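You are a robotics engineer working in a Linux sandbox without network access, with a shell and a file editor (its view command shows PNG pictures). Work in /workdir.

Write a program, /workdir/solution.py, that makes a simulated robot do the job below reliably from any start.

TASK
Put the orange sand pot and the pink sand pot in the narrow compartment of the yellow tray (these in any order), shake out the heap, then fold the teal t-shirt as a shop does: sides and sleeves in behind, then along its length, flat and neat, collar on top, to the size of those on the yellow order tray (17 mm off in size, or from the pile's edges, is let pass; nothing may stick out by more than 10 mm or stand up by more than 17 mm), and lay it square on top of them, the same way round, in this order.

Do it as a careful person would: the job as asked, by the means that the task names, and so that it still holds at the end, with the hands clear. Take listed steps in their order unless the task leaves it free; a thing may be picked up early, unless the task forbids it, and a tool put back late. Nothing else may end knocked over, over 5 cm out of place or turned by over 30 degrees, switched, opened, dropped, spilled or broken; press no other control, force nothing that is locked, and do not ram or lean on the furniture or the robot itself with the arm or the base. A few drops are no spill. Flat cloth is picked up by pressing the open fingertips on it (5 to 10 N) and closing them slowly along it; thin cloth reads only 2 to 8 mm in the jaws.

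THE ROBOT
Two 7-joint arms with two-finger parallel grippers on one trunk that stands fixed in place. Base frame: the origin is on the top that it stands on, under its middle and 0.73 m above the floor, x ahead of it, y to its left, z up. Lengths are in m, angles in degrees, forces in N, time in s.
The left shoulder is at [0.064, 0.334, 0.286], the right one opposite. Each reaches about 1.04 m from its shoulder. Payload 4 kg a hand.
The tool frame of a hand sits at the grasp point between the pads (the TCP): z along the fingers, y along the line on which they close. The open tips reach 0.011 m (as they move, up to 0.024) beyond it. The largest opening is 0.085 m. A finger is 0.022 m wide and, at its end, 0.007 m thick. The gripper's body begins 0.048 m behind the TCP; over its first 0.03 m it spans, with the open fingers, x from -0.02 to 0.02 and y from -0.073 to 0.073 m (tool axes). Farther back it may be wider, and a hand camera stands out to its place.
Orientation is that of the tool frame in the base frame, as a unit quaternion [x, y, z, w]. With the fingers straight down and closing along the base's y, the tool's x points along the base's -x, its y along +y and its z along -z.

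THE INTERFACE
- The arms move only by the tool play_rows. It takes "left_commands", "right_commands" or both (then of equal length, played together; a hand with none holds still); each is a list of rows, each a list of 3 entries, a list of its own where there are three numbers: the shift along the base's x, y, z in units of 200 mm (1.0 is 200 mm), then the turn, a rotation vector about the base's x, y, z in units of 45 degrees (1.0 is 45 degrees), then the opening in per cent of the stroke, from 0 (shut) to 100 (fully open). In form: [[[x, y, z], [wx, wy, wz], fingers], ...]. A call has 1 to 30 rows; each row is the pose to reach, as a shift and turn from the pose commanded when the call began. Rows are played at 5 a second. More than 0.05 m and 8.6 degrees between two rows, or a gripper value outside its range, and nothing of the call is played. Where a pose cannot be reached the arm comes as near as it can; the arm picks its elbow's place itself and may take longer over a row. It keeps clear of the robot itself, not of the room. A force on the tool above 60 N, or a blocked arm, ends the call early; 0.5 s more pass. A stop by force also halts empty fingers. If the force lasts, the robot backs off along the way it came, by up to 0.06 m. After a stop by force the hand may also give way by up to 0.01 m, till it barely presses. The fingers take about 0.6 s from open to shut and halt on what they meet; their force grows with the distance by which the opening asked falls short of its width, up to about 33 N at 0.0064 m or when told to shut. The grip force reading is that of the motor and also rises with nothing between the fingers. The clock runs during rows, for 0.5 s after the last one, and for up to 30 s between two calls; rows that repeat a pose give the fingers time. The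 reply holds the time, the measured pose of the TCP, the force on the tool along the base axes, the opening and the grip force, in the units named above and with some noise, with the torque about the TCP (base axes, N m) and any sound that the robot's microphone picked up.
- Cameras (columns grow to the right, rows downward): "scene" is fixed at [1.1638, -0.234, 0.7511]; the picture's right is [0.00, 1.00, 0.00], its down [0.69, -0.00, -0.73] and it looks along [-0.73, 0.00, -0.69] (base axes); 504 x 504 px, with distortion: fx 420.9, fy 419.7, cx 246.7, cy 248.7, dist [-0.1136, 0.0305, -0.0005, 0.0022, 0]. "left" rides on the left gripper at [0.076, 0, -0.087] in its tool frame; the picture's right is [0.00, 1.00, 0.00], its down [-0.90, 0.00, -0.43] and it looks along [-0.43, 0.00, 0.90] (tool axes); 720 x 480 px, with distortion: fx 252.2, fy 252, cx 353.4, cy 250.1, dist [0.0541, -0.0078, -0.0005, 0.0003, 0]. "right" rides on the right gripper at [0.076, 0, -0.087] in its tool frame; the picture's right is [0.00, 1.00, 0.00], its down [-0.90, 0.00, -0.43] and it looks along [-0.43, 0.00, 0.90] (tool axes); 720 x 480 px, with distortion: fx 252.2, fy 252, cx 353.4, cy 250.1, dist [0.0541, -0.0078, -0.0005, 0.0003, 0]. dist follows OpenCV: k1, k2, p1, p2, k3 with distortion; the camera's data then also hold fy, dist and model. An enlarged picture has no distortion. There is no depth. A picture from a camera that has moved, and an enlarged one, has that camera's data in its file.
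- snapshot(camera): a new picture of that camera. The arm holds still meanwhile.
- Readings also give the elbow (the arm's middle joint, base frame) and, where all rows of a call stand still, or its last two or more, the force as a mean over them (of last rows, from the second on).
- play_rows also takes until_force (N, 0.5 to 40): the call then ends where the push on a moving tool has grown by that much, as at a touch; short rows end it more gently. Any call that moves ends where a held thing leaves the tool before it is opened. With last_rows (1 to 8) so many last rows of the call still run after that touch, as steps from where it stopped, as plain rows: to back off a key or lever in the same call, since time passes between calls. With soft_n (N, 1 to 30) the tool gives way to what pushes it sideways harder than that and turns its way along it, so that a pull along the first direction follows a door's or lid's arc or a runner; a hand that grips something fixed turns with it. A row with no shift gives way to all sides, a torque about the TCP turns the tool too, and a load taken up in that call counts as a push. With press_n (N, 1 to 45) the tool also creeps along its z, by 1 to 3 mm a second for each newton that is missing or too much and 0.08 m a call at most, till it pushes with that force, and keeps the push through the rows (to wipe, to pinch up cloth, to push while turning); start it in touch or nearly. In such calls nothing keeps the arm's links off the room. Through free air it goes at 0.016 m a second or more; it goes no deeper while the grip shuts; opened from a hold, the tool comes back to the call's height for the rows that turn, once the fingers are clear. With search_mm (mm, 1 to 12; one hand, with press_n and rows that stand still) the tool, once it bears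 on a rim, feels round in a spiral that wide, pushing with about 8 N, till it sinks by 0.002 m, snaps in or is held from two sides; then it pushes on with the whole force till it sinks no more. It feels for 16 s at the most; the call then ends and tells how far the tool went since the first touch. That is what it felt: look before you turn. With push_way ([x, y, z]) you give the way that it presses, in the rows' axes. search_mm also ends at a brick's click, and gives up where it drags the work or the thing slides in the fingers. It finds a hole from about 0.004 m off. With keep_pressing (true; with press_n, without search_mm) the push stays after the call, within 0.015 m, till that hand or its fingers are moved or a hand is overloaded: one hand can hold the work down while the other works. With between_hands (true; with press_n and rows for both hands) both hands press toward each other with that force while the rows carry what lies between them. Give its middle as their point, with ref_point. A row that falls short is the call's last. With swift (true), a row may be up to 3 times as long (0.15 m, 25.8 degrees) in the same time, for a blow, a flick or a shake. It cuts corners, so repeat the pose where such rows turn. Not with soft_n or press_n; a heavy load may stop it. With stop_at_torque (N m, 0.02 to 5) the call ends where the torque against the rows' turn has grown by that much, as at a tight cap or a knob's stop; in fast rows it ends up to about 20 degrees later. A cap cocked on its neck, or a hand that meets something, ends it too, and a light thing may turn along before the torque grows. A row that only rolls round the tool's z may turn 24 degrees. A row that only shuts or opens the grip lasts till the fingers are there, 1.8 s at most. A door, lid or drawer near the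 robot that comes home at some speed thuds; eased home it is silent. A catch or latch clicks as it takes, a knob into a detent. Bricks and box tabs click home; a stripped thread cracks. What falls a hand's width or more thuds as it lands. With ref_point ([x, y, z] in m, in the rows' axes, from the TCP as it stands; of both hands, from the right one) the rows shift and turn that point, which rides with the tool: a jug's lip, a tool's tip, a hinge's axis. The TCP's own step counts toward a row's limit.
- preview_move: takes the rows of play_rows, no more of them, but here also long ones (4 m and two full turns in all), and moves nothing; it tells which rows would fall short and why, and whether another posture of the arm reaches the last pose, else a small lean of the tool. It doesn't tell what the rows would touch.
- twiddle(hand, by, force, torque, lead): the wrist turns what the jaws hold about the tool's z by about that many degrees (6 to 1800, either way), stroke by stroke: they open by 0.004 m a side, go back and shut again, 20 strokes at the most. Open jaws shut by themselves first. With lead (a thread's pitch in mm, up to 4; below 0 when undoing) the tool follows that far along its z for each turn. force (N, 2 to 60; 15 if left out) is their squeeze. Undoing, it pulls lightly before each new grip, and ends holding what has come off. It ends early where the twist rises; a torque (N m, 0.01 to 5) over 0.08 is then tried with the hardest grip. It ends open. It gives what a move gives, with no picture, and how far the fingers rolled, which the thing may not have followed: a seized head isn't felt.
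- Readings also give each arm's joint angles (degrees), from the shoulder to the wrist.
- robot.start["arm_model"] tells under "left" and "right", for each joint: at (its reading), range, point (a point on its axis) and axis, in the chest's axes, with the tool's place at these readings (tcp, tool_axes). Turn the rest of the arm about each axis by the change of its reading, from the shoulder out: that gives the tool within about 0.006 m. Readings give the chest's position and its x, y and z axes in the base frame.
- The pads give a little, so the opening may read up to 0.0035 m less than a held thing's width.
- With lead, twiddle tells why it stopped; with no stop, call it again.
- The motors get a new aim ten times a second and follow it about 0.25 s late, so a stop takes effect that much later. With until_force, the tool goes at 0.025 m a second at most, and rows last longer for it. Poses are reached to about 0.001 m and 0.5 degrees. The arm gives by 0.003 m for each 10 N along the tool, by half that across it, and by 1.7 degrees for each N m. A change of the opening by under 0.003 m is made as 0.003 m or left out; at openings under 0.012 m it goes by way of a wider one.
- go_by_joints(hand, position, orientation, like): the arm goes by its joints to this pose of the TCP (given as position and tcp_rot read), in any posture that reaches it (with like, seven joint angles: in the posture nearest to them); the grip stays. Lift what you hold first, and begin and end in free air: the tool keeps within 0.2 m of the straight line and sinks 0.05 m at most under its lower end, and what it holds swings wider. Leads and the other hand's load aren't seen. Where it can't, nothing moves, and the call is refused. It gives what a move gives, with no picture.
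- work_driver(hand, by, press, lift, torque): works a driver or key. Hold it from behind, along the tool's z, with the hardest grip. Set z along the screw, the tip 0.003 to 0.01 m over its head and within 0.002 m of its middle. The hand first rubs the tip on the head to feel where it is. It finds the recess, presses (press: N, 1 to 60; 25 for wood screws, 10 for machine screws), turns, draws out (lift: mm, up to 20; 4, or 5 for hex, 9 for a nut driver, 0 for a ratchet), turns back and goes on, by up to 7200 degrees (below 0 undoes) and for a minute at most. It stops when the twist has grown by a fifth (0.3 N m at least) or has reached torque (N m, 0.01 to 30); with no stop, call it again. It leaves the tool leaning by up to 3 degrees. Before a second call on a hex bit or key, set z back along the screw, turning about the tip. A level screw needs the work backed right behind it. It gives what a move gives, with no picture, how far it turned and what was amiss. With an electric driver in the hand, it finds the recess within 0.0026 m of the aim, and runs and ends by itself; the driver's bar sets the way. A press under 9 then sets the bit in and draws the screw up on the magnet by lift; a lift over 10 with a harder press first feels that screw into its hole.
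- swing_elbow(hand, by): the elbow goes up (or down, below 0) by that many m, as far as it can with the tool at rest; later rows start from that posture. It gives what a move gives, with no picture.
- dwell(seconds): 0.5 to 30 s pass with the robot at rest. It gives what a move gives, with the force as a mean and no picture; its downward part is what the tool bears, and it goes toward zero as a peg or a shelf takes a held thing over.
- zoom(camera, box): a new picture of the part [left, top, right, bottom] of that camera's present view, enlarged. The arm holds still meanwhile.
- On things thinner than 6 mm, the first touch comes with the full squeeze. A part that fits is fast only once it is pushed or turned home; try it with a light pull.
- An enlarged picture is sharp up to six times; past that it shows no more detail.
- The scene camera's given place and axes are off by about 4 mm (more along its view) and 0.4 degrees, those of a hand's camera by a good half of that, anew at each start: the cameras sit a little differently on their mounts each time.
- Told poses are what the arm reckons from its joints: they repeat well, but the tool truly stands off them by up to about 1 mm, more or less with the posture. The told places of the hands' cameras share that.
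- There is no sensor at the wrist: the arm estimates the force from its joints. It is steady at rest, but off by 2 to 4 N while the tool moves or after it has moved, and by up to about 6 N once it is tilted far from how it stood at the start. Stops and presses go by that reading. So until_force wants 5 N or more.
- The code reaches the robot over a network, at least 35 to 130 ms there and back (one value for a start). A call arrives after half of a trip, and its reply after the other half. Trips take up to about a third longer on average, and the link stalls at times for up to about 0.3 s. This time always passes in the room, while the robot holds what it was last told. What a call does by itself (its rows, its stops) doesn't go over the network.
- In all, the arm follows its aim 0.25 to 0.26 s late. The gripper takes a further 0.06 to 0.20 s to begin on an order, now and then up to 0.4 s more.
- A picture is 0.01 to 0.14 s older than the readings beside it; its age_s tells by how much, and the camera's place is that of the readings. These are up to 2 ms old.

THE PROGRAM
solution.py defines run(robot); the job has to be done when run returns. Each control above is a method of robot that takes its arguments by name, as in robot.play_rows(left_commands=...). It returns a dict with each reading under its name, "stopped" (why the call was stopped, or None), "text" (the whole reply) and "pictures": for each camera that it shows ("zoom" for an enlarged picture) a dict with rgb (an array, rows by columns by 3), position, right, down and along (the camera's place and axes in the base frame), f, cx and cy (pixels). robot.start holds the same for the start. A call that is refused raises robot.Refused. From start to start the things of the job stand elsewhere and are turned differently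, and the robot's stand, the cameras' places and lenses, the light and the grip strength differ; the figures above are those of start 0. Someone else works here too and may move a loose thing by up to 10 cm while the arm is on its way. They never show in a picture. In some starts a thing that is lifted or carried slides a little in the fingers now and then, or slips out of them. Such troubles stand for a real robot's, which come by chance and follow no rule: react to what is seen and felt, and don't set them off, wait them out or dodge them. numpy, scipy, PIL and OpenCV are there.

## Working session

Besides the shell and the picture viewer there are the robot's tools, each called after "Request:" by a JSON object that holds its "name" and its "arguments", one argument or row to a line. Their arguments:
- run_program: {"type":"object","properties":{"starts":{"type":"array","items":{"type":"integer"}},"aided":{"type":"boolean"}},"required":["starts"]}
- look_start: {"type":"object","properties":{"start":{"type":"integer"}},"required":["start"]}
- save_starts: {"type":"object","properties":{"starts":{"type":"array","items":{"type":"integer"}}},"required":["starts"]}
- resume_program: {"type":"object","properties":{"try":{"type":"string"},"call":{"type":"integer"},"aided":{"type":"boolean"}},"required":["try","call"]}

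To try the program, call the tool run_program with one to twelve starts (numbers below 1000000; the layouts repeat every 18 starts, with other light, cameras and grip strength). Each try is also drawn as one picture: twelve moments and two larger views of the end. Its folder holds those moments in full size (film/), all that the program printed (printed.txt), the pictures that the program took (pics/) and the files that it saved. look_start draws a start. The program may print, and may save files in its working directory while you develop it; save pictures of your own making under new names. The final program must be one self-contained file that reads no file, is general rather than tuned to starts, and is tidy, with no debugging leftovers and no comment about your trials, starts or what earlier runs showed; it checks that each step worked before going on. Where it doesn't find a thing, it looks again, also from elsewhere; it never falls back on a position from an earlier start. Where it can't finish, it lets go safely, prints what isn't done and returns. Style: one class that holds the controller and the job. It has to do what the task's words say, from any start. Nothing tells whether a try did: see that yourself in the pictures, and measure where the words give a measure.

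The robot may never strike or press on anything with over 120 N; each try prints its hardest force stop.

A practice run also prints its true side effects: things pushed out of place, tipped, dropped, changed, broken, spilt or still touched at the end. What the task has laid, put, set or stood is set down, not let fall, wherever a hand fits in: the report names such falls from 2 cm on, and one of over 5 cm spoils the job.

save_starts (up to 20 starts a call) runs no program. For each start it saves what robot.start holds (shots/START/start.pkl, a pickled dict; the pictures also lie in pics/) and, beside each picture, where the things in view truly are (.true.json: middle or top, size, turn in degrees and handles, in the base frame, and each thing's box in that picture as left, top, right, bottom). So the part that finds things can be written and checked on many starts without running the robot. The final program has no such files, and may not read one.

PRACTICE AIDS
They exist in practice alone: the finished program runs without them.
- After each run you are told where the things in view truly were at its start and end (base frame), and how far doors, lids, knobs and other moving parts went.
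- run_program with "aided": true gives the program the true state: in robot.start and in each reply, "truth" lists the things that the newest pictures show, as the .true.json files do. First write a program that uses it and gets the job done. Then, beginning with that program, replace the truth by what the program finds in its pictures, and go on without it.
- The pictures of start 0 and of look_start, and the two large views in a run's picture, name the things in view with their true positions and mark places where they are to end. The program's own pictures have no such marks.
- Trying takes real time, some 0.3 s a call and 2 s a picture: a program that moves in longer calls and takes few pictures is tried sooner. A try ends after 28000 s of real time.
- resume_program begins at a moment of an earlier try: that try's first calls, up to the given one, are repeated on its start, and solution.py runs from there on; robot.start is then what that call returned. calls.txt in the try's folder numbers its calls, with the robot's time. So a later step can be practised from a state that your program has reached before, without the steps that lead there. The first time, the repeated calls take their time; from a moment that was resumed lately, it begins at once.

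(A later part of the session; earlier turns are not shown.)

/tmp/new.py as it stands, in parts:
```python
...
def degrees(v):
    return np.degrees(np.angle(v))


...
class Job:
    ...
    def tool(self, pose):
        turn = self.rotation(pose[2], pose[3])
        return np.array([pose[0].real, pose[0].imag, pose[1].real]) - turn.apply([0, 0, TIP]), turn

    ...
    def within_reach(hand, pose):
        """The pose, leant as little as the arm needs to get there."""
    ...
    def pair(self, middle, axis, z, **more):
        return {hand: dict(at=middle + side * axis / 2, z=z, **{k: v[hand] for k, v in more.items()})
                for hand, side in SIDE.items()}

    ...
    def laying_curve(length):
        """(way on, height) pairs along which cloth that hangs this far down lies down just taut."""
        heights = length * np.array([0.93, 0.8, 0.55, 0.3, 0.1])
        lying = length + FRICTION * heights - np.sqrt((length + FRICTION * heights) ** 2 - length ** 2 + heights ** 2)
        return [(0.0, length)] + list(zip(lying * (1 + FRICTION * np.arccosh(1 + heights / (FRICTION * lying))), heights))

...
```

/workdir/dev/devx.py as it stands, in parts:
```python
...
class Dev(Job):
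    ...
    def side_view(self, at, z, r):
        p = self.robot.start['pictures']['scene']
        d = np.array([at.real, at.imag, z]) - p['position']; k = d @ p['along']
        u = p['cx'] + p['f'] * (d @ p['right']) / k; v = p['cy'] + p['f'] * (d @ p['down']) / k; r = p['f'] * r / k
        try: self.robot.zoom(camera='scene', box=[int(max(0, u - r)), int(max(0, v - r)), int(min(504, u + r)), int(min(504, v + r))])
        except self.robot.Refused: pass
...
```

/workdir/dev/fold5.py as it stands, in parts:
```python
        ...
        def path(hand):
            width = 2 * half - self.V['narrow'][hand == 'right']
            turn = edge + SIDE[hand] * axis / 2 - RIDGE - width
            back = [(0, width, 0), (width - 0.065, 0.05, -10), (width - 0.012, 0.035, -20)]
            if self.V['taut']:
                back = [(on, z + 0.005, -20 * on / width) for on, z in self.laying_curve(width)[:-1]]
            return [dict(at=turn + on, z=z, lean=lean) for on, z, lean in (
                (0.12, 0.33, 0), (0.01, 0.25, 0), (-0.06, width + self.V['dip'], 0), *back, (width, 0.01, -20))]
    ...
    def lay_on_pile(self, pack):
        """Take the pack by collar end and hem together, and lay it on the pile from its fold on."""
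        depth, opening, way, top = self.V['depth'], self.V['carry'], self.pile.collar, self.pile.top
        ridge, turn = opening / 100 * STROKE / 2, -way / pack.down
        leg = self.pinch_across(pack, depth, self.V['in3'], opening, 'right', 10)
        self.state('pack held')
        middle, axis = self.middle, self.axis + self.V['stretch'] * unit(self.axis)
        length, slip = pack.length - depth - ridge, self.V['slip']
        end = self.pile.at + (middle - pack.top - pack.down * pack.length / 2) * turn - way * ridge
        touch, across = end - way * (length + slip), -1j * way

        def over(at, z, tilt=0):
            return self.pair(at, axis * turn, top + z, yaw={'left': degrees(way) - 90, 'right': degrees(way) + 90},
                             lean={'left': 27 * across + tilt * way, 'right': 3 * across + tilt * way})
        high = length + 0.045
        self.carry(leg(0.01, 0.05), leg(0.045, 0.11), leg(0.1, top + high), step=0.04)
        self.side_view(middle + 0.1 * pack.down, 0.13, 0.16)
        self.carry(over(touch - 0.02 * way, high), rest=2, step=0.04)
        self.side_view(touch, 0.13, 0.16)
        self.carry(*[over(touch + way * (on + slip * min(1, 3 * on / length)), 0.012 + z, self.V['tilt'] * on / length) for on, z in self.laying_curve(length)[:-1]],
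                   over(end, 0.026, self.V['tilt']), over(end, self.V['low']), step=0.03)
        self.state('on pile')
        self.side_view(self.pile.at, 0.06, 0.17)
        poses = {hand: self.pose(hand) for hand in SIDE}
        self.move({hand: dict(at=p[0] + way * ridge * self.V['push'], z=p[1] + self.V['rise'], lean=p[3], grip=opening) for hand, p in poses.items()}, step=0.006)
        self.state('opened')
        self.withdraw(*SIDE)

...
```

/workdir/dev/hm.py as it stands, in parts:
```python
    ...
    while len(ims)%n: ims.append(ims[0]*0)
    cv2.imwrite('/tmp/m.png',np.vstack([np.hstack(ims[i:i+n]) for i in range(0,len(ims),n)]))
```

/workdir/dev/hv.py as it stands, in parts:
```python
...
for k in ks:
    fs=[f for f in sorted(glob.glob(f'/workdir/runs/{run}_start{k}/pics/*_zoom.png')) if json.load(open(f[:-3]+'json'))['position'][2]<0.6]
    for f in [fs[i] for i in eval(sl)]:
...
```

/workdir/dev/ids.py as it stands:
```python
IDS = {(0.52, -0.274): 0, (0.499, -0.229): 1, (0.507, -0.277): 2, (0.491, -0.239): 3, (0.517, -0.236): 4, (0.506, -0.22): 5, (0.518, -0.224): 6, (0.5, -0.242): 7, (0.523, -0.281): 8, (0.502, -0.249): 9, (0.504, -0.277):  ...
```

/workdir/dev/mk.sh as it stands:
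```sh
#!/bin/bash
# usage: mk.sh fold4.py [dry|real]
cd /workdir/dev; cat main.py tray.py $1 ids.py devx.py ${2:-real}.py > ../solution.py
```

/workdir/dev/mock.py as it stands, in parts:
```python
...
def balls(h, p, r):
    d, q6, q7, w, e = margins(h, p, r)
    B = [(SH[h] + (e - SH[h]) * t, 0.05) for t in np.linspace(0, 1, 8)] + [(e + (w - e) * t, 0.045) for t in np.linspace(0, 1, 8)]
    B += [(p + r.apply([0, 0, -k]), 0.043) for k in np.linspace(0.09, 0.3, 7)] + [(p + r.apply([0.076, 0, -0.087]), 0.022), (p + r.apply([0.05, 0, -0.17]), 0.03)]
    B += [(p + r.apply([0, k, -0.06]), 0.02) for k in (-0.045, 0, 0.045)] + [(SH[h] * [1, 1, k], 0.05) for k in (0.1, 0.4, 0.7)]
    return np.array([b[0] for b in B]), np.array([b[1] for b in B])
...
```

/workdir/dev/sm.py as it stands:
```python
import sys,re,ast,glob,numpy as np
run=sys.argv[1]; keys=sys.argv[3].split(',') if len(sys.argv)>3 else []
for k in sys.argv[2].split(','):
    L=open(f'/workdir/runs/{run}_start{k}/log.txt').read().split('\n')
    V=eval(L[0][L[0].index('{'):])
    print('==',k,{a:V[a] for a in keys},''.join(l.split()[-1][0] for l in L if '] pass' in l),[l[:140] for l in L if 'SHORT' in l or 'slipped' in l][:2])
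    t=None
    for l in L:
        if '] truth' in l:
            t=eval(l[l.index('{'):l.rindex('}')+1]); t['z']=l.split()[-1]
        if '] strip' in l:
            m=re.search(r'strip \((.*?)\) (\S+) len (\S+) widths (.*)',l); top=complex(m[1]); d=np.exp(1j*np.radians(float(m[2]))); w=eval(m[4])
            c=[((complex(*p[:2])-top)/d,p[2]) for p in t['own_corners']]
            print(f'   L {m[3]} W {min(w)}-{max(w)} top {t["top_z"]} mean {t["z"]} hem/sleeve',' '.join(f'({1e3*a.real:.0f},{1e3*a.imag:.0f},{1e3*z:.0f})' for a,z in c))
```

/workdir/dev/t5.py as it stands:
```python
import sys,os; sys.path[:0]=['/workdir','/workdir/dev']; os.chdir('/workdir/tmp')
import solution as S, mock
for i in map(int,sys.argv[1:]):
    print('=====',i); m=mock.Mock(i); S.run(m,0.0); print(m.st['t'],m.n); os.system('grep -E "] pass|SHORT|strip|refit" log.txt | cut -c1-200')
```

```bash
cd /workdir/dev; cat > cl.py <<'E'
import sys; sys.path[:0]=['/tmp','/workdir/dev']
import numpy as np, mock, new as S, itertools
J=S.Job.__new__(S.Job)
def clear(pl,pr):
    pl=J.within_reach('left',pl); pr=J.within_reach('right',pr)
    (a,ra),(b,rb)=[mock.balls(h,*J.tool(p)) for h,p in (('left',pl),('right',pr))]
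    return (np.linalg.norm(a[:,None]-b,axis=-1)-ra[:,None]-rb).min(),pl[3],pr[3]
piles=[(0.685-0.124j,3),(0.772-0.102j,0),(0.744-0.134j,4),(0.77-0.115j,-13),(0.723-0.126j,-6)]
for name,(on,z) in dict(end=(0.03,0.06),mid=(-0.05,0.16),touch=(-0.15,0.23)).items():
  print(name)
  for L,R in [(27,3),(27,3+15j),(20-10j,3+15j),(15-15j,0+10j),(15-20j,0),(20,25j),(15-10j,-5+10j),(38,5+10j),(38+10j,10+20j),(10-25j,-5)]:
    out=[]
    for at,t in piles:
        way=1j*np.exp(1j*np.radians(t)); ac=-1j*way; m=at+way*on
        c,l,r=clear(np.array([m-0.068*ac,z,t,L*ac,0]),np.array([m+0.068*ac,z,180+t,R*ac,0]))
        out.append(f'{c*1e3:4.0f} L{(l/ac).real:3.0f},{(l/ac).imag:3.0f} R{(r/ac).real:3.0f},{(r/ac).imag:3.0f}')
    print(f'{str(L):9} {str(R):9}',' | '.join(out))
E
python3 cl.py; grep -B1 -A14 "press" /workdir/runs/013_start7/log.txt | tail -16 | cut -c1-170
```

```text
end
27        3           17 L 27,  0 R  4,  0 |   10 L 27,  0 R 19,  5 |   -2 L 27,  0 R 13,  2 |   52 L 27,  0 R 17,  8 |   37 L 27,  0 R 10,  3
27        (3+15j)     65 L 27,  0 R  3, 15 |   65 L 27,  0 R 15, 19 |   46 L 27,  0 R 11, 17 |   84 L 27,  0 R 11, 20 |   86 L 27,  0 R  5, 16
(20-10j)  (3+15j)     90 L 20,-10 R  3, 15 |   69 L 20,-10 R 15, 19 |   76 L 20,-10 R 11, 17 |   77 L 20,-10 R 11, 20 |   86 L 20,-10 R  5, 16
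(15-15j)  10j         83 L 15,-15 R  2, 11 |   59 L 15,-15 R 16, 15 |   67 L 15,-15 R 11, 13 |   68 L 15,-15 R 13, 17 |   76 L 15,-15 R  6, 13
(15-20j)  0           76 L 15,-20 R  4,  1 |   48 L 15,-20 R 19,  6 |   59 L 15,-20 R 13,  3 |   57 L 15,-20 R 17,  9 |   67 L 15,-20 R 10,  4
20        25j         79 L 20,  0 R  0, 25 |   74 L 20,  0 R 14, 30 |   72 L 20,  0 R 10, 27 |   84 L 20,  0 R  7, 29 |   92 L 20,  0 R  2, 26
(15-10j)  (-5+10j)    80 L 15,-10 R  2, 12 |   57 L 15,-10 R 16, 17 |   65 L 15,-10 R 11, 14 |   68 L 15,-10 R 12, 19 |   76 L 15,-10 R  6, 15
38        (5+10j)     87 L 38,  0 R  5, 10 |   76 L 38,  0 R 17, 14 |   60 L 38,  0 R 11, 12 |   96 L 38,  0 R 14, 15 |  104 L 38,  0 R  7, 11
(38+10j)  (10+20j)    93 L 38, 10 R 10, 20 |   56 L 38, 10 R 15, 22 |   41 L 38, 10 R 10, 20 |  101 L 38, 10 R 11, 20 |  102 L 38, 10 R 10, 20
(10-25j)  -5          71 L 10,-25 R  4,  3 |   48 L 10,-25 R 18,  8 |   56 L 10,-25 R 13,  4 |   58 L 10,-25 R 15, 12 |   64 L 10,-25 R  9,  6
mid
27        3          -25 L 27,  0 R  5,  0 |  -23 L 27,  0 R 19,  4 |  -28 L 29, -2 R 14,  2 |   28 L 27,  0 R 15,  6 |    2 L 27,  0 R 10,  2
27        (3+15j)     17 L 27,  0 R  3, 15 |   35 L 27,  0 R 17, 18 |   21 L 29, -2 R 13, 16 |   83 L 27,  0 R 10, 18 |   52 L 27,  0 R  5, 16
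(20-10j)  (3+15j)     68 L 20,-10 R  3, 15 |   65 L 20,-10 R 17, 18 |   62 L 20,-10 R 13, 16 |   79 L 20,-10 R 10, 18 |   86 L 20,-10 R  5, 16
(15-15j)  10j         76 L 15,-15 R  3, 11 |   56 L 15,-15 R 17, 14 |   62 L 15,-15 R 13, 12 |   69 L 15,-15 R 11, 15 |   75 L 15,-15 R  7, 12
(15-20j)  0           65 L 15,-20 R  5,  1 |   46 L 15,-20 R 19,  4 |   53 L 15,-20 R 14,  2 |   59 L 15,-20 R 15,  7 |   68 L 15,-20 R  9,  3
20        25j         49 L 20,  0 R  2, 25 |   79 L 24, -3 R 15, 29 |   74 L 25, -5 R 13, 27 |   87 L 21, -0 R  6, 28 |   82 L 20,  0 R  3, 26
(15-10j)  (-5+10j)    52 L 15,-10 R  3, 12 |   57 L 17,-12 R 17, 15 |   60 L 18,-12 R 13, 12 |   70 L 16,-10 R 10, 17 |   74 L 15,-10 R  6, 14
38        (5+10j)     24 L 38,  0 R  5, 10 |   34 L 38,  0 R 17, 13 |   10 L 38,  0 R 13, 11 |   89 L 38,  0 R 12, 13 |   58 L 38,  0 R  7, 11
(38+10j)  (10+20j)    34 L 38, 10 R 10, 20 |   15 L 38, 10 R 16, 21 |   12 L 41,  7 R 13, 20 |   69 L 38, 10 R 10, 20 |   57 L 38, 10 R 10, 20
(10-25j)  -5          69 L 10,-25 R  5,  2 |   44 L 10,-25 R 19,  6 |   51 L 10,-25 R 14,  3 |   57 L 10,-25 R 14,  9 |   63 L 10,-25 R  9,  4
touch
27        3          -17 L 35,-10 R  7,  0 |   11 L 39,-11 R 20,  2 |   11 L 40,-15 R 17,  0 |   26 L 33, -4 R 14,  3 |    5 L 34, -6 R 10,  1
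27        (3+15j)     23 L 35,-10 R  7, 15 |   62 L 39,-11 R 19, 17 |   53 L 40,-15 R 18, 15 |   78 L 33, -4 R 10, 17 |   51 L 34, -6 R  7, 16
(20-10j)  (3+15j)     68 L 25,-17 R  7, 15 |   81 L 30,-19 R 19, 17 |   87 L 31,-22 R 18, 15 |   93 L 27,-14 R 10, 17 |   93 L 26,-15 R  7, 16
(15-15j)  10j         74 L 20,-21 R  7, 10 |   73 L 25,-24 R 20, 12 |   79 L 25,-27 R 17, 10 |   85 L 23,-20 R 11, 13 |   86 L 21,-20 R  8, 11
(15-20j)  0           44 L 17,-23 R  7,  0 |   60 L 23,-27 R 20,  2 |   67 L 23,-29 R 17,  0 |   72 L 21,-24 R 14,  4 |   74 L 19,-23 R 10,  2
20        25j         70 L 31,-13 R  7, 25 |   91 L 35,-14 R 19, 27 |   95 L 36,-18 R 18, 25 |  106 L 31, -7 R  7, 27 |   97 L 31, -9 R  6, 26
(15-10j)  (-5+10j)    64 L 22,-19 R  7, 10 |   75 L 28,-21 R 20, 13 |   82 L 28,-25 R 17, 10 |   89 L 25,-16 R 10, 15 |   90 L 24,-17 R  8, 12
38        (5+10j)    -11 L 42, -5 R  7, 10 |   29 L 45, -6 R 20, 12 |   24 L 48,-11 R 17, 10 |   46 L 38,  0 R 11, 12 |    9 L 39, -1 R  8, 11
(38+10j)  (10+20j)     2 L 48, -2 R 10, 20 |   35 L 51, -1 R 19, 21 |   27 L 54, -8 R 18, 20 |   40 L 42,  8 R 10, 20 |   22 L 45,  4 R 10, 20
(10-25j)  -5          67 L 12,-27 R  7,  0 |   58 L 18,-32 R 20,  3 |   63 L 18,-34 R 17,  0 |   74 L 18,-30 R 13,  6 |   71 L 14,-29 R  9,  3
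[302.3 1502s]      press l (0.293,-0.063,0.0082) yaw 1 lean (10,-0) gap 0.0076 F [0.4, 0.7, 8.4] q [61, 40, -8, 110, 30, 30, 86] el [0.2, 0.1, 0.61]
[302.3 1502s]      press r (0.457,-0.058,0.0060) yaw 180 lean (-10,-0) gap 0.0076 F [-1.5, -1.1, 7.6] q [29, 49, -4, 88, -3, 52, -29] el [0.34, -0.18, 0.56]
[304.1 1531s]      move l (0.288,-0.078,0.2258) yaw 1 lean (12,-12) gap 0.0072 F [2.6, -0.1, -0.5] q [46, 15, -23, 104, 16, 47, 102] el [0.14, 0.26, 0.69]
[304.1 1531s]      move r (0.458,-0.080,0.2260) yaw 180 lean (-9,-0) gap 0.0072 F [-4.2, 2.7, -0.7] q [27, 31, -4, 76, -3, 81, -29] el [0.25, -0.24, 0.65]
[306.9 1584s]      move l (0.609,-0.286,0.2193) yaw 2 lean (24,-20) gap 0.0072 F [1.9, -0.2, -1.3] q [46, 56, -16, 39, 24, 57, 119] el [0.31, 0.09, 0.52]
[306.9 1584s]      move r (0.778,-0.280,0.2203) yaw 182 lean (10,1) gap 0.0072 F [-2.8, -0.5, -1.0] q [4, 56, 0, 28, 0, 86, -1] el [0.41, -0.31, 0.52]
[309.5 1630s]      move l (0.601,-0.099,0.0574) yaw 2 lean (24,-20) gap 0.0072 F [2.6, 0.7, -0.7] q [32, 47, -10, 91, 28, 12, 115] el [0.32, 0.17, 0.57]
[309.5 1630s]      move r (0.771,-0.092,0.0575) yaw 182 lean (7,2) gap 0.0072 F [-2.7, -1.7, 2.7] q [19, 70, 1, 27, -1, 76, -16] el [0.44, -0.21, 0.43]
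[310.6 1645s]      move l (0.600,-0.098,0.0575) yaw 2 lean (24,-20) gap 0.0344 F [1.6, 1.1, -1.2] q [32, 47, -10, 91, 28, 11, 115] el [0.32, 0.17, 0.57]
[310.6 1645s]      move r (0.771,-0.092,0.0566) yaw 182 lean (7,2) gap 0.0344 F [-1.1, -0.6, 0.0] q [19, 70, 1, 27, -1, 76, -16] el [0.44, -0.21, 0.43]
[311.8 1655s]      move l (0.563,-0.069,0.1476) yaw 2 lean (24,-20) gap 0.0344 F [2.5, 0.4, 0.6] q [26, 35, -17, 97, 27, 19, 117] el [0.28, 0.23, 0.63]
[311.8 1655s]      move r (0.760,-0.094,0.1464) yaw 182 lean (8,3) gap 0.0344 F [0.2, 0.4, -1.0] q [19, 63, 1, 28, -1, 81, -16] el [0.42, -0.22, 0.48]
[311.8 1655s] PILE DONE
[315.1 1658s]      move l (0.402,0.340,0.2000) yaw 11 lean (0,0) gap 0.0344 F [-0.1, -0.8, 0.1] q [-26, 12, -29, 111, 7, 58, 163] el [0.13, 0.37, 0.7]
[317.2 1661s]      move r (0.587,-0.189,0.3003) yaw 180 lean (12,0) gap 0.0852 F [0.1, 0.5, -1.7] q [18, 23, 2, 75, 3, 70, -17] el [0.22, -0.28, 0.67]
[317.2 1662s] truth {'own_corners': [[0.6, -0.098, 0.06], [0.586, -0.186, 0.019], [0.702, -0.15, 0.057], [0.684, -0.108, 0.05]], 'neck': [0.697, -0.086, 0.047], 'lies_ope
```

```bash
cd /workdir/dev; python3 - <<'E'
s=open('fold5.py').read()
s=s.replace('''        def over(at, z, tilt=0):
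            return self.pair(at, axis * turn, top + z, yaw={'left': degrees(way) - 90, 'right': degrees(way) + 90},
                             lean={'left': 27 * across + tilt * way, 'right': 3 * across + tilt * way})''','''        def over(at, z, left=-14, right=15):
            return self.pair(at, axis * turn, top + z, yaw={'left': degrees(way) - 90, 'right': degrees(way) + 90},
                             lean={'left': 18 * across + left * way, 'right': 3 * across + right * way})''')
s=s.replace("0.012 + z, self.V['tilt'] * on / length) for on, z in self.laying_curve(length)[:-1]],\n                   over(end, 0.026, self.V['tilt']), over(end, self.V['low']), step=0.03)",
"0.012 + z, -14 + self.V['tilt'] * on / length) for on, z in self.laying_curve(length)[:-1]],\n                   over(end, 0.026, self.V['tilt'] - 12, self.V['tilt'] + 3), over(end, self.V['low'], -10, 0), step=0.03)")
open('fold5.py','w').write(s)
E
./mk.sh fold5.py dry; python3 t5.py 0 1 4 6 7 8 5 3| grep -v "'wall'\|] strip\|] pass\|q7right" | cut -c1-250 | tail -40; ./mk.sh fold5.py
```

```text
===== 0
done
164.00000000000003 108
===== 1
done
163.00000000000003 108
===== 4
done
164.40000000000003 108
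===== 6
done
164.20000000000005 108
===== 7
done
162.4 108
===== 8
  !! 105 ['lay_on_pile', 'carry'] {'arms': (0.024, (15, 11), array([ 0.64, -0.13,  0.18]), array([ 0.8 , -0.15,  0.18]))}
done
164.20000000000002 108
===== 5
done
162.60000000000005 108
===== 3
done
162.60000000000002 108
```

Request:
{"name": "run_program", "arguments": {
  "starts": [0,1,4,5,6,11,14,16,2,3,7,8],
  "aided": true
}}

```text
start 0: the program ran to its end; ended at 389 s after 177 calls; force stops 0; side effects: none; picture: runs/015_start0/film.png
truly, at the start (base frame, m): orange sand pot middle [0.52, -0.274, 0.022], turned -11.0 degrees; narrow compartment of the yellow tray top [0.73, -0.289, 0.004], turned -13.0 degrees; pink sand pot middle [0.506, -0.153, 0.022], turned -1.0 degrees; teal t-shirt middle [0.235, -0.159, 0.032], its own corners (two of the hem, then the upper outer ends) [[0.239, -0.238, 0.001], [0.23, -0.166, 0.001], [0.333, -0.11, 0.001], [0.158, -0.214, 0.001]], the middle of its top edge [0.257, -0.075, 0.005], 20% lying open
truly, at the end (base frame, m): orange sand pot middle [0.773, -0.296, 0.026], turned -11.0 degrees; narrow compartment of the yellow tray top [0.73, -0.289, 0.004], turned -13.0 degrees; pink sand pot middle [0.687, -0.275, 0.026], turned -2.0 degrees; teal t-shirt middle [0.726, -0.171, 0.05], its own corners (two of the hem, then the upper outer ends) [[0.564, -0.267, 0.023], [0.621, -0.167, 0.025], [0.781, -0.151, 0.046], [0.731, -0.118, 0.046]], the middle of its top edge [0.795, -0.05, 0.047], 34% lying open; folded teal t-shirt middle [0.772, -0.115, 0.035], turned -13.0 degrees; folded teal t-shirt middle [0.77, -0.117, 0.014], turned -14.0 degrees; yellow order tray middle [0.761, -0.157, 0.008], turned -13.0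 degrees; batik mat middle [0.692, 0.18, 0.024], its own corners [[0.651, 0.261, 0.001], [0.79, 0.179, 0.003], [0.74, 0.237, 0.024], [0.624, 0.122, 0.001]], 22% lying open
done

start 1: the program ran to its end; ended at 334 s after 163 calls; force stops 0; side effects: none; picture: runs/015_start1/film.png
truly, at the start (base frame, m): orange sand pot middle [0.499, -0.229, 0.022], turned -12.0 degrees; narrow compartment of the yellow tray top [0.701, -0.303, 0.004], turned -7.0 degrees; pink sand pot middle [0.51, -0.14, 0.022], turned -14.0 degrees; teal t-shirt middle [0.235, -0.159, 0.032], its own corners (two of the hem, then the upper outer ends) [[0.239, -0.238, 0.001], [0.23, -0.166, 0.001], [0.333, -0.11, 0.001], [0.158, -0.214, 0.001]], the middle of its top edge [0.257, -0.075, 0.005], 20% lying open; batik mat middle [0.692, 0.18, 0.024], its own corners [[0.651, 0.261, 0.001], [0.789, 0.179, 0.003], [0.74, 0.238, 0.024], [0.624, 0.122, 0.001]], 22% lying open; folded teal t-shirt middle [0.723, -0.126, 0.035], turned -6.0 degrees; folded teal t-shirt middle [0.721, -0.128, 0.014], turned -7.0 degrees; yellow order tray middle [0.717, -0.168, 0.008], turned -7.0 degrees
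truly, at the end (base frame, m): orange sand pot middle [0.743, -0.304, 0.026], turned -12.0 degrees; narrow compartment of the yellow tray top [0.701, -0.303, 0.004], turned -7.0 degrees; pink sand pot middle [0.654, -0.294, 0.026], turned -14.0 degrees; teal t-shirt middle [0.719, -0.157, 0.058], its own corners (two of the hem, then the upper outer ends) [[0.641, -0.077, 0.062], [0.792, -0.092, 0.052], [0.702, -0.107, 0.057], [0.743, -0.093, 0.05]], the middle of its top edge [0.734, -0.063, 0.047], 28% lying open; folded teal t-shirt middle [0.723, -0.126, 0.035], turned -6.0 degrees; folded teal t-shirt middle [0.721, -0.128, 0.014], turned -7.0 degrees; yellow order tray middle [0.717, -0.168, 0.008], turned -7.0 degrees; batik mat middle [0.692, 0.18, 0.023], its own corners [[0.651, 0.261, 0.001], [0.79, 0.179, 0.003], [0.74, 0.237, 0.023], [0.628, 0.118, 0.001]], 22% lying open
done

start 4: the program ran to its end; ended at 358 s after 163 calls; force stops 0; side effects: none; picture: runs/015_start4/film.png
truly, at the start (base frame, m): orange sand pot middle [0.517, -0.236, 0.022], turned 35.0 degrees; narrow compartment of the yellow tray top [0.741, -0.287, 0.004], turned 3.0 degrees; pink sand pot middle [0.516, -0.164, 0.022], turned -3.0 degrees; teal t-shirt middle [0.235, -0.159, 0.032], its own corners (two of the hem, then the upper outer ends) [[0.239, -0.238, 0.001], [0.23, -0.166, 0.001], [0.333, -0.11, 0.001], [0.158, -0.214, 0.001]], the middle of its top edge [0.257, -0.075, 0.005], 20% lying open; batik mat middle [0.692, 0.18, 0.024], its own corners [[0.651, 0.261, 0.001], [0.789, 0.179, 0.003], [0.74, 0.238, 0.024], [0.624, 0.122, 0.001]], 22% lying open
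truly, at the end (base frame, m): orange sand pot middle [0.791, -0.278, 0.026], turned 37.0 degrees; narrow compartment of the yellow tray top [0.741, -0.287, 0.004], turned 3.0 degrees; pink sand pot middle [0.7, -0.283, 0.026], turned -3.0 degrees; teal t-shirt middle [0.722, -0.148, 0.054], its own corners (two of the hem, then the upper outer ends) [[0.68, -0.073, 0.054], [0.64, -0.216, 0.021], [0.757, -0.106, 0.054], [0.732, -0.061, 0.05]], the middle of its top edge [0.72, -0.046, 0.047], 33% lying open; folded teal t-shirt middle [0.732, -0.109, 0.035], turned 4.0 degrees; folded teal t-shirt middle [0.73, -0.111, 0.014], turned 3.0 degrees; yellow order tray middle [0.733, -0.152, 0.008], turned 3.0 degrees; batik mat middle [0.692, 0.18, 0.023], its own corners [[0.651, 0.261, 0.001], [0.79, 0.179, 0.003], [0.74, 0.236, 0.024], [0.625, 0.121, 0.001]], 22% lying open
done

start 5: the program ran to its end; ended at 339 s after 163 calls; force stops 0; side effects: none; picture: runs/015_start5/film.png
truly, at the start (base frame, m): orange sand pot middle [0.506, -0.22, 0.022], turned -5.0 degrees; narrow compartment of the yellow tray top [0.727, -0.294, 0.004], turned -5.0 degrees; pink sand pot middle [0.517, -0.121, 0.022], turned -5.0 degrees; teal t-shirt middle [0.235, -0.159, 0.032], its own corners (two of the hem, then the upper outer ends) [[0.239, -0.238, 0.001], [0.23, -0.166, 0.001], [0.333, -0.11, 0.001], [0.158, -0.214, 0.001]], the middle of its top edge [0.257, -0.075, 0.005], 20% lying open
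truly, at the end (base frame, m): orange sand pot middle [0.773, -0.302, 0.026], turned 0.0 degrees; narrow compartment of the yellow tray top [0.727, -0.294, 0.004], turned -5.0 degrees; pink sand pot middle [0.682, -0.293, 0.026], turned -5.0 degrees; teal t-shirt middle [0.748, -0.151, 0.059], its own corners (two of the hem, then the upper outer ends) [[0.715, -0.082, 0.061], [0.804, -0.105, 0.061], [0.706, -0.103, 0.076], [0.778, -0.113, 0.055]], the middle of its top edge [0.75, -0.091, 0.047], 25% lying open; folded teal t-shirt middle [0.743, -0.117, 0.035], turned -4.0 degrees; folded teal t-shirt middle [0.742, -0.118, 0.014], turned -5.0 degrees; yellow order tray middle [0.739, -0.159, 0.008], turned -5.0 degrees; batik mat middle [0.692, 0.18, 0.023], its own corners [[0.651, 0.261, 0.001], [0.789, 0.179, 0.003], [0.74, 0.237, 0.023], [0.624, 0.122, 0.001]], 22% lying open
done

start 6: the program ran to its end; ended at 389 s after 177 calls; force stops 0; side effects: none; picture: runs/015_start6/film.png
truly, at the start (base frame, m): orange sand pot middle [0.518, -0.224, 0.022], turned -27.0 degrees; narrow compartment of the yellow tray top [0.772, -0.28, 0.004], turned 0.0 degrees; pink sand pot middle [0.519, -0.147, 0.022], turned 0.0 degrees; teal t-shirt middle [0.235, -0.159, 0.032], its own corners (two of the hem, then the upper outer ends) [[0.239, -0.238, 0.001], [0.23, -0.166, 0.001], [0.333, -0.11, 0.001], [0.158, -0.214, 0.001]], the middle of its top edge [0.257, -0.075, 0.005], 20% lying open
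truly, at the end (base frame, m): orange sand pot middle [0.823, -0.274, 0.026], turned -27.0 degrees; narrow compartment of the yellow tray top [0.772, -0.28, 0.004], turned 0.0 degrees; pink sand pot middle [0.73, -0.274, 0.026], turned 0.0 degrees; teal t-shirt middle [0.769, -0.13, 0.059], its own corners (two of the hem, then the upper outer ends) [[0.729, -0.067, 0.062], [0.836, -0.066, 0.057], [0.766, -0.095, 0.07], [0.793, -0.062, 0.049]], the middle of its top edge [0.763, -0.053, 0.047], 26% lying open; folded teal t-shirt middle [0.773, -0.102, 0.035], turned 0.0 degrees; folded teal t-shirt middle [0.771, -0.103, 0.014], turned 0.0 degrees; yellow order tray middle [0.772, -0.144, 0.008], turned 0.0 degrees; batik mat middle [0.692, 0.18, 0.024], its own corners [[0.651, 0.261, 0.001], [0.789, 0.179, 0.003], [0.74, 0.238, 0.024], [0.624, 0.122, 0.001]], 22% lying open
done

start 11: the program ran to its end; ended at 408 s after 183 calls; force stops 0; side effects: none; picture: runs/015_start11/film.png
truly, at the start (base frame, m): orange sand pot middle [0.512, -0.262, 0.022], turned 16.0 degrees; narrow compartment of the yellow tray top [0.709, -0.304, 0.004], turned -6.0 degrees; pink sand pot middle [0.516, -0.125, 0.022], turned 26.0 degrees; teal t-shirt middle [0.235, -0.159, 0.032], its own corners (two of the hem, then the upper outer ends) [[0.239, -0.238, 0.001], [0.23, -0.166, 0.001], [0.333, -0.11, 0.001], [0.158, -0.214, 0.001]], the middle of its top edge [0.257, -0.075, 0.005], 20% lying open; folded teal t-shirt middle [0.729, -0.127, 0.035], turned -6.0 degrees; batik mat middle [0.692, 0.18, 0.024], its own corners [[0.651, 0.261, 0.001], [0.789, 0.179, 0.003], [0.74, 0.238, 0.024], [0.624, 0.122, 0.001]], 22% lying open
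truly, at the end (base frame, m): orange sand pot middle [0.755, -0.302, 0.026], turned 17.0 degrees; narrow compartment of the yellow tray top [0.709, -0.304, 0.004], turned -6.0 degrees; pink sand pot middle [0.664, -0.291, 0.026], turned 26.0 degrees; teal t-shirt middle [0.373, -0.033, 0.006], its own corners (two of the hem, then the upper outer ends) [[0.575, -0.166, 0.002], [0.573, 0.11, 0.002], [0.3, 0.133, 0.001], [0.301, -0.196, 0.001]], the middle of its top edge [0.175, -0.035, 0.002], 87% lying open; batik mat middle [0.692, 0.18, 0.023], its own corners [[0.651, 0.261, 0.001], [0.79, 0.179, 0.003], [0.74, 0.236, 0.024], [0.625, 0.12, 0.001]], 22% lying open
Traceback (most recent call last):
  File "solution.py", line 954, in run
    shirt, fit = s.spread(); s.log('SPREAD DONE')
                 ~~~~~~~~^^
  File "solution.py", line 568, in spread
    raise Failed('the t-shirt would not lie open')
<run_path>.Failed: the t-shirt would not lie open

done

start 14: the program ran to its end; ended at 352 s after 163 calls; force stops 0; side effects: none; picture: runs/015_start14/film.png
truly, at the start (base frame, m): orange sand pot middle [0.5, -0.237, 0.022], turned 21.0 degrees; narrow compartment of the yellow tray top [0.719, -0.291, 0.004], turned -5.0 degrees; pink sand pot middle [0.511, -0.142, 0.022], turned 5.0 degrees; teal t-shirt middle [0.235, -0.159, 0.032], its own corners (two of the hem, then the upper outer ends) [[0.239, -0.238, 0.001], [0.23, -0.166, 0.001], [0.333, -0.11, 0.001], [0.158, -0.214, 0.001]], the middle of its top edge [0.257, -0.075, 0.005], 20% lying open; folded teal t-shirt middle [0.736, -0.114, 0.035], turned -5.0 degrees
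truly, at the end (base frame, m): orange sand pot middle [0.765, -0.292, 0.026], turned 24.0 degrees; narrow compartment of the yellow tray top [0.719, -0.291, 0.004], turned -5.0 degrees; pink sand pot middle [0.676, -0.284, 0.026], turned 5.0 degrees; teal t-shirt middle [0.693, -0.175, 0.048], its own corners (two of the hem, then the upper outer ends) [[0.544, -0.216, 0.025], [0.585, -0.166, 0.017], [0.737, -0.176, 0.054], [0.714, -0.17, 0.055]], the middle of its top edge [0.752, -0.039, 0.047], 37% lying open; folded teal t-shirt middle [0.736, -0.114, 0.035], turned -5.0 degrees; folded teal t-shirt middle [0.734, -0.116, 0.014], turned -6.0 degrees; yellow order tray middle [0.731, -0.156, 0.008], turned -5.0 degrees; batik mat middle [0.692, 0.18, 0.023], its own corners [[0.651, 0.261, 0.001], [0.79, 0.179, 0.003], [0.739, 0.236, 0.023], [0.625, 0.121, 0.001]], 22% lying open
done

start 16: the program ran to its end; ended at 307 s after 149 calls; force stops 0; side effects: none; picture: runs/015_start16/film.png
truly, at the start (base frame, m): orange sand pot middle [0.5, -0.282, 0.022], turned 5.0 degrees; narrow compartment of the yellow tray top [0.721, -0.29, 0.004], turned -5.0 degrees; pink sand pot middle [0.505, -0.157, 0.022], turned -7.0 degrees; teal t-shirt middle [0.235, -0.159, 0.032], its own corners (two of the hem, then the upper outer ends) [[0.239, -0.238, 0.001], [0.23, -0.166, 0.001], [0.333, -0.11, 0.001], [0.158, -0.214, 0.001]], the middle of its top edge [0.257, -0.075, 0.005], 20% lying open; folded teal t-shirt middle [0.737, -0.113, 0.035], turned -4.0 degrees
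truly, at the end (base frame, m): orange sand pot middle [0.769, -0.29, 0.026], turned 4.0 degrees; pink sand pot middle [0.68, -0.283, 0.026], turned -7.0 degrees; teal t-shirt middle [0.725, -0.164, 0.049], its own corners (two of the hem, then the upper outer ends) [[0.694, -0.075, 0.056], [0.618, -0.239, 0.027], [0.865, -0.165, 0.013], [0.741, -0.099, 0.046]], the middle of its top edge [0.73, -0.049, 0.047], 36% lying open; folded teal t-shirt middle [0.737, -0.113, 0.035], turned -4.0 degrees; folded teal t-shirt middle [0.735, -0.114, 0.014], turned -5.0 degrees; yellow order tray middle [0.732, -0.155, 0.008], turned -5.0 degrees; batik mat middle [0.692, 0.18, 0.024], its own corners [[0.651, 0.261, 0.001], [0.789, 0.179, 0.003], [0.74, 0.238, 0.024], [0.624, 0.122, 0.001]], 22% lying open
done

start 2: the program ran to its end; ended at 354 s after 163 calls; force stops 0; side effects: none; picture: runs/015_start2/film.png
truly, at the start (base frame, m): orange sand pot middle [0.507, -0.277, 0.022], turned -36.0 degrees; narrow compartment of the yellow tray top [0.732, -0.273, 0.004], turned -7.0 degrees; pink sand pot middle [0.52, -0.151, 0.022], turned -4.0 degrees; teal t-shirt middle [0.253, -0.165, 0.032], its own corners (two of the hem, then the upper outer ends) [[0.249, -0.086, 0.001], [0.258, -0.158, 0.001], [0.155, -0.214, 0.001], [0.33, -0.11, 0.001]], the middle of its top edge [0.231, -0.249, 0.005], 20% lying open
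truly, at the end (base frame, m): orange sand pot middle [0.777, -0.275, 0.026], turned -36.0 degrees; narrow compartment of the yellow tray top [0.732, -0.273, 0.004], turned -7.0 degrees; pink sand pot middle [0.687, -0.263, 0.026], turned -4.0 degrees; teal t-shirt middle [0.701, -0.155, 0.048], its own corners (two of the hem, then the upper outer ends) [[0.535, -0.251, 0.006], [0.596, -0.139, 0.015], [0.739, -0.133, 0.057], [0.733, -0.095, 0.052]], the middle of its top edge [0.767, -0.034, 0.047], 37% lying open; folded teal t-shirt middle [0.755, -0.096, 0.035], turned -7.0 degrees; folded teal t-shirt middle [0.753, -0.098, 0.014], turned -8.0 degrees; yellow order tray middle [0.749, -0.138, 0.008], turned -7.0 degrees; batik mat middle [0.692, 0.18, 0.023], its own corners [[0.651, 0.261, 0.001], [0.79, 0.179, 0.003], [0.74, 0.237, 0.024], [0.625, 0.121, 0.001]], 22% lying open
done

start 3: the program ran to its end; ended at 357 s after 171 calls; force stops 0; side effects: none; picture: runs/015_start3/film.png
truly, at the start (base frame, m): orange sand pot middle [0.491, -0.239, 0.022], turned -24.0 degrees; narrow compartment of the yellow tray top [0.712, -0.307, 0.004], turned -4.0 degrees; pink sand pot middle [0.506, -0.142, 0.022], turned 4.0 degrees; teal t-shirt middle [0.253, -0.165, 0.032], its own corners (two of the hem, then the upper outer ends) [[0.249, -0.086, 0.001], [0.258, -0.158, 0.001], [0.155, -0.214, 0.001], [0.33, -0.11, 0.001]], the middle of its top edge [0.231, -0.249, 0.005], 20% lying open; folded teal t-shirt middle [0.726, -0.13, 0.035], turned -4.0 degrees; folded teal t-shirt middle [0.724, -0.131, 0.014], turned -5.0 degrees; batik mat middle [0.692, 0.18, 0.024], its own corners [[0.651, 0.261, 0.001], [0.789,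 0.179, 0.003], [0.74, 0.238, 0.024], [0.624, 0.122, 0.001]], 22% lying open; yellow order tray middle [0.722, -0.172, 0.008], turned -4.0 degrees
truly, at the end (base frame, m): orange sand pot middle [0.758, -0.31, 0.026], turned -60.0 degrees; narrow compartment of the yellow tray top [0.712, -0.307, 0.004], turned -4.0 degrees; pink sand pot middle [0.668, -0.301, 0.026], turned 4.0 degrees; teal t-shirt middle [0.726, -0.154, 0.059], its own corners (two of the hem, then the upper outer ends) [[0.673, -0.091, 0.051], [0.786, -0.107, 0.066], [0.689, -0.125, 0.069], [0.761, -0.109, 0.058]], the middle of its top edge [0.737, -0.091, 0.047], 26% lying open; folded teal t-shirt middle [0.726, -0.129, 0.035], turned -4.0 degrees; folded teal t-shirt middle [0.724, -0.131, 0.014], turned -5.0 degrees; yellow order tray middle [0.722, -0.172, 0.008], turned -4.0 degrees; batik mat middle [0.692, 0.18, 0.023], its own corners [[0.651, 0.261, 0.001], [0.79, 0.179, 0.003], [0.74, 0.236, 0.024], [0.624, 0.122, 0.001]], 22% lying open
done

start 7: the program ran to its end; ended at 349 s after 163 calls; force stops 0; side effects: none; picture: runs/015_start7/film.png
truly, at the start (base frame, m): orange sand pot middle [0.5, -0.242, 0.022], turned 15.0 degrees; narrow compartment of the yellow tray top [0.692, -0.302, 0.004], turned 2.0 degrees; pink sand pot middle [0.51, -0.123, 0.022], turned 4.0 degrees; teal t-shirt middle [0.253, -0.165, 0.032], its own corners (two of the hem, then the upper outer ends) [[0.249, -0.086, 0.001], [0.258, -0.158, 0.001], [0.155, -0.214, 0.001], [0.33, -0.11, 0.001]], the middle of its top edge [0.231, -0.249, 0.005], 20% lying open; folded teal t-shirt middle [0.685, -0.124, 0.035], turned 3.0 degrees; folded teal t-shirt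 middle [0.684, -0.126, 0.014], turned 2.0 degrees
truly, at the end (base frame, m): orange sand pot middle [0.736, -0.299, 0.026], turned 14.0 degrees; narrow compartment of the yellow tray top [0.692, -0.302, 0.004], turned 2.0 degrees; pink sand pot middle [0.645, -0.303, 0.026], turned 4.0 degrees; teal t-shirt middle [0.684, -0.153, 0.058], its own corners (two of the hem, then the upper outer ends) [[0.631, -0.096, 0.069], [0.76, -0.083, 0.057], [0.648, -0.114, 0.074], [0.691, -0.095, 0.051]], the middle of its top edge [0.7, -0.073, 0.047], 26% lying open; folded teal t-shirt middle [0.685, -0.124, 0.035], turned 3.0 degrees; folded teal t-shirt middle [0.684, -0.126, 0.014], turned 2.0 degrees; yellow order tray middle [0.686, -0.167, 0.008], turned 2.0 degrees; batik mat middle [0.692, 0.18, 0.023], its own corners [[0.651, 0.261, 0.001], [0.79, 0.179, 0.003], [0.74, 0.236, 0.024], [0.625, 0.121, 0.001]], 22% lying open
done

start 8: the program ran to its end; ended at 383 s after 178 calls; force stops 0; side effects: none; picture: runs/015_start8/film.png
truly, at the start (base frame, m): orange sand pot middle [0.523, -0.281, 0.022], turned 10.0 degrees; narrow compartment of the yellow tray top [0.753, -0.312, 0.004], turned 3.0 degrees; pink sand pot middle [0.523, -0.173, 0.022], turned 0.0 degrees; teal t-shirt middle [0.253, -0.165, 0.032], its own corners (two of the hem, then the upper outer ends) [[0.249, -0.086, 0.001], [0.258, -0.158, 0.001], [0.155, -0.214, 0.001], [0.33, -0.11, 0.001]], the middle of its top edge [0.231, -0.249, 0.005], 20% lying open; folded teal t-shirt middle [0.744, -0.134, 0.035], turned 4.0 degrees; folded teal t-shirt middle [0.742, -0.136, 0.014], turned 3.0 degrees; yellow order tray middle [0.745, -0.177, 0.008],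 turned 3.0 degrees; batik mat middle [0.692, 0.181, 0.024], its own corners [[0.651, 0.261, 0.001], [0.789, 0.179, 0.003], [0.74, 0.238, 0.024], [0.624, 0.122, 0.001]], 22% lying open
truly, at the end (base frame, m): orange sand pot middle [0.797, -0.304, 0.026], turned 13.0 degrees; narrow compartment of the yellow tray top [0.753, -0.312, 0.004], turned 3.0 degrees; pink sand pot middle [0.705, -0.309, 0.026], turned -1.0 degrees; teal t-shirt middle [0.75, -0.156, 0.059], its own corners (two of the hem, then the upper outer ends) [[0.67, -0.108, 0.057], [0.801, -0.09, 0.065], [0.714, -0.123, 0.076], [0.773, -0.111, 0.061]], the middle of its top edge [0.733, -0.076, 0.047], 26% lying open; folded teal t-shirt middle [0.744, -0.134, 0.035], turned 4.0 degrees; folded teal t-shirt middle [0.742, -0.136, 0.014], turned 3.0 degrees; yellow order tray middle [0.745, -0.177, 0.008], turned 3.0 degrees; batik mat middle [0.692, 0.18, 0.024], its own corners [[0.651, 0.261, 0.001], [0.789, 0.179, 0.003], [0.739, 0.237, 0.023], [0.624, 0.122, 0.001]], 22% lying open
done
```

```bash
cd /workdir/dev; python3 sm.py 015 0,1,4,5,6,14,16,2,3,7,8 narrow,high,cut,depth,carry,in3,tilt,low | cut -c1-170; for k in 0 1 4 5 6 14 16 2 3 7 8; do echo $k $(grep -h "pack held\|  folded\|hem under" ../runs/015_start$k/log.txt | sed 's/.*gap \([0-9.]*\).*/\1/'); done; cat > sv3.py <<'E'
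# scene zooms, per start in a block: python3 sv3.py 015 0,1 H "[-5,-4]" cols
import cv2,glob,numpy as np,json,sys
run,ks,H,sl,n=sys.argv[1],sys.argv[2].split(','),int(sys.argv[3]),eval(sys.argv[4]),int(sys.argv[5]); rows=[]
for k in ks:
    fs=[f for f in sorted(glob.glob(f'/workdir/runs/{run}_start{k}/pics/*_zoom.png')) if json.load(open(f[:-3]+'json'))['position'][2]>0.6]
    ims=[cv2.resize(cv2.imread(fs[i]),(H,H),interpolation=cv2.INTER_AREA) if len(fs)>=abs(i) else np.zeros((H,H,3),'B') for i in sl]
    cv2.putText(ims[0],str(k),(3,18),0,0.7,(0,255,255),2); rows.append(np.hstack(ims))
while len(rows)%n: rows.append(rows[0]*0)
cv2.imwrite('/tmp/m.png',np.vstack([np.hstack(rows[i:i+n]) for i in range(0,len(rows),n)]))
E
python3 sv3.py 015 0,1,4,5,6,14,16,2,3,7,8 235 "[-6,-5,-4,-2]" 2
```

```text
== 0 {'narrow': (0.048, 0.068), 'high': 0.135, 'cut': 0.008, 'depth': 0.06, 'carry': 60, 'in3': 0.022, 'tilt': 0, 'low': 0.012} hshs []
   L 0.437 W 0.154-0.178 top 0.028 mean 0.009 hem/sleeve (426,-60,2) (424,41,2) (84,-45,15) (106,50,1)
   L 0.36 W 0.169-0.181 top 0.038 mean 0.011 hem/sleeve (280,-64,10) (300,58,2) (83,-46,15) (104,50,1)
   L 0.229 W 0.185-0.205 top 0.048 mean 0.019 hem/sleeve (87,-69,29) (89,67,26) (69,-35,38) (71,25,4)
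== 1 {'narrow': (0.058, 0.074), 'high': 0.145, 'cut': 0.008, 'depth': 0.06, 'carry': 60, 'in3': 0.022, 'tilt': 15, 'low': 0.012} hs []
   L 0.436 W 0.166-0.178 top 0.035 mean 0.008 hem/sleeve (426,-66,2) (417,46,2) (81,-47,14) (105,65,1)
   L 0.362 W 0.166-0.186 top 0.039 mean 0.01 hem/sleeve (274,-79,9) (313,47,2) (83,-46,14) (106,66,1)
   L 0.225 W 0.184-0.22 top 0.045 mean 0.015 hem/sleeve (50,-80,12) (55,73,10) (70,-18,24) (55,30,7)
== 4 {'narrow': (0.048, 0.068), 'high': 0.14, 'cut': 0.014, 'depth': 0.06, 'carry': 60, 'in3': 0.022, 'tilt': 15, 'low': 0.016} hs []
   L 0.441 W 0.174-0.184 top 0.024 mean 0.008 hem/sleeve (433,-43,2) (420,68,2) (92,-38,8) (96,63,1)
   L 0.357 W 0.174-0.184 top 0.031 mean 0.009 hem/sleeve (272,-47,5) (289,51,12) (95,-37,8) (97,64,1)
   L 0.231 W 0.204-0.23 top 0.041 mean 0.015 hem/sleeve (54,-47,5) (76,50,17) (76,-9,21) (58,12,3)
== 5 {'narrow': (0.058, 0.074), 'high': 0.135, 'cut': 0.008, 'depth': 0.068, 'carry': 80, 'in3': 0.022, 'tilt': 0, 'low': 0.009} hs []
   L 0.443 W 0.168-0.176 top 0.028 mean 0.008 hem/sleeve (431,-50,2) (421,52,2) (86,-54,7) (110,52,3)
   L 0.385 W 0.168-0.176 top 0.04 mean 0.01 hem/sleeve (316,-41,2) (294,45,7) (88,-55,7) (110,52,3)
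   L 0.227 W 0.184-0.2 top 0.04 mean 0.016 hem/sleeve (48,-34,13) (87,57,16) (80,-41,28) (91,35,9)
== 6 {'narrow': (0.048, 0.068), 'high': 0.145, 'cut': 0.008, 'depth': 0.068, 'carry': 80, 'in3': 0.022, 'tilt': 15, 'low': 0.012} hshs []
   L 0.442 W 0.16-0.18 top 0.026 mean 0.008 hem/sleeve (422,-41,2) (421,40,1) (78,-30,7) (99,74,1)
   L 0.373 W 0.174-0.18 top 0.039 mean 0.009 hem/sleeve (292,-36,2) (298,48,5) (83,-31,7) (99,73,1)
   L 0.232 W 0.19-0.218 top 0.04 mean 0.014 hem/sleeve (55,-41,11) (53,58,8) (84,-13,23) (46,25,3)
== 14 {'narrow': (0.048, 0.068), 'high': 0.135, 'cut': 0.008, 'depth': 0.062, 'carry': 45, 'in3': 0.022, 'tilt': 0, 'low': 0.009} hs []
   L 0.44 W 0.156-0.17 top 0.025 mean 0.009 hem/sleeve (428,-47,2) (419,60,2) (113,-50,10) (113,59,4)
   L 0.368 W 0.168-0.174 top 0.035 mean 0.011 hem/sleeve (286,-47,7) (285,44,10) (117,-51,11) (111,57,3)
   L 0.218 W 0.184-0.192 top 0.046 mean 0.018 hem/sleeve (69,-31,27) (94,60,32) (104,-35,38) (76,38,18)
== 16 {'narrow': (0.058, 0.074), 'high': 0.145, 'cut': 0.008, 'depth': 0.062, 'carry': 45, 'in3': 0.022, 'tilt': 0, 'low': 0.012} hs []
   L 0.44 W 0.16-0.178 top 0.039 mean 0.009 hem/sleeve (429,-29,2) (431,28,2) (112,-20,15) (106,66,1)
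   L 0.37 W 0.172-0.182 top 0.04 mean 0.011 hem/sleeve (301,-35,4) (297,47,1) (114,-19,15) (105,67,1)
   L 0.22 W 0.185-0.215 top 0.041 mean 0.018 hem/sleeve (56,-42,16) (68,51,11) (74,-3,29) (72,24,4)
== 2 {'narrow': (0.048, 0.068), 'high': 0.14, 'cut': 0.014, 'depth': 0.062, 'carry': 45, 'in3': 0.022, 'tilt': 15, 'low': 0.016} hs []
   L 0.432 W 0.164-0.168 top 0.028 mean 0.008 hem/sleeve (425,-57,2) (407,32,6) (111,-48,15) (98,64,2)
   L 0.374 W 0.164-0.172 top 0.039 mean 0.01 hem/sleeve (278,-44,2) (328,53,2) (115,-48,15) (95,63,1)
   L 0.222 W 0.179-0.217 top 0.043 mean 0.016 hem/sleeve (37,-53,4) (49,71,16) (107,-32,35) (37,10,3)
== 3 {'narrow': (0.058, 0.074), 'high': 0.135, 'cut': 0.008, 'depth': 0.07, 'carry': 65, 'in3': 0.028, 'tilt': 0, 'low': 0.009} hs []
   L 0.436 W 0.174-0.188 top 0.022 mean 0.007 hem/sleeve (432,-45,2) (429,56,2) (108,-45,14) (94,57,1)
   L 0.355 W 0.174-0.192 top 0.032 mean 0.009 hem/sleeve (267,-52,4) (270,55,10) (110,-45,14) (95,58,1)
   L 0.228 W 0.188-0.204 top 0.036 mean 0.014 hem/sleeve (34,-58,7) (85,55,20) (98,-36,23) (76,35,6)
== 7 {'narrow': (0.048, 0.068), 'high': 0.145, 'cut': 0.008, 'depth': 0.07, 'carry': 65, 'in3': 0.028, 'tilt': 0, 'low': 0.012} hs []
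   L 0.439 W 0.168-0.186 top 0.023 mean 0.008 hem/sleeve (431,-43,2) (419,50,2) (93,-52,11) (99,68,1)
   L 0.367 W 0.17-0.186 top 0.038 mean 0.01 hem/sleeve (297,-45,10) (301,44,2) (96,-54,11) (100,66,1)
   L 0.231 W 0.184-0.216 top 0.034 mean 0.013 hem/sleeve (62,-46,15) (58,78,5) (83,-32,17) (47,12,6)
== 8 {'narrow': (0.058, 0.074), 'high': 0.14, 'cut': 0.014, 'depth': 0.07, 'carry': 65, 'in3': 0.028, 'tilt': 15, 'low': 0.012} hshs []
   L 0.44 W 0.162-0.172 top 0.034 mean 0.009 hem/sleeve (431,-57,2) (425,46,2) (102,-54,5) (101,66,1)
   L 0.367 W 0.17-0.176 top 0.038 mean 0.01 hem/sleeve (291,-71,2) (294,55,7) (105,-55,6) (102,65,1)
   L 0.219 W 0.184-0.204 top 0.043 mean 0.016 hem/sleeve (49,-62,21) (64,63,21) (85,-24,29) (80,35,9)
0 0.0048 0.0063 0.0019 0.0022 0.007 0.007
1 0.0064 0.0041 0.0036 0.0032 0.0084 0.0076
4 0.0053 0.0056 0.0031 0.0019 0.0077 0.0081
5 0.0056 0.0048 0.0032 0.0041 0.0083 0.0092
6 0.0071 0.0076 0.0063 0.0036 0.0071 0.0084
14 0.0074 0.0051 0.0055 0.0047 0.0043 0.0051
16 0.0067 0.0073 0.0024 0.0067 0.0073 0.0041
2 0.0061 0.0051 0.0032 0.0019 0.0067 0.0061
3 0.0065 0.0065 0.0032 0.0043 0.0101 0.0124
7 0.0052 0.0048 0.0036 0.0024 0.0088 0.0092
8 0.0078 0.0059 0.0063 0.0063 0.0096 0.0126
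```

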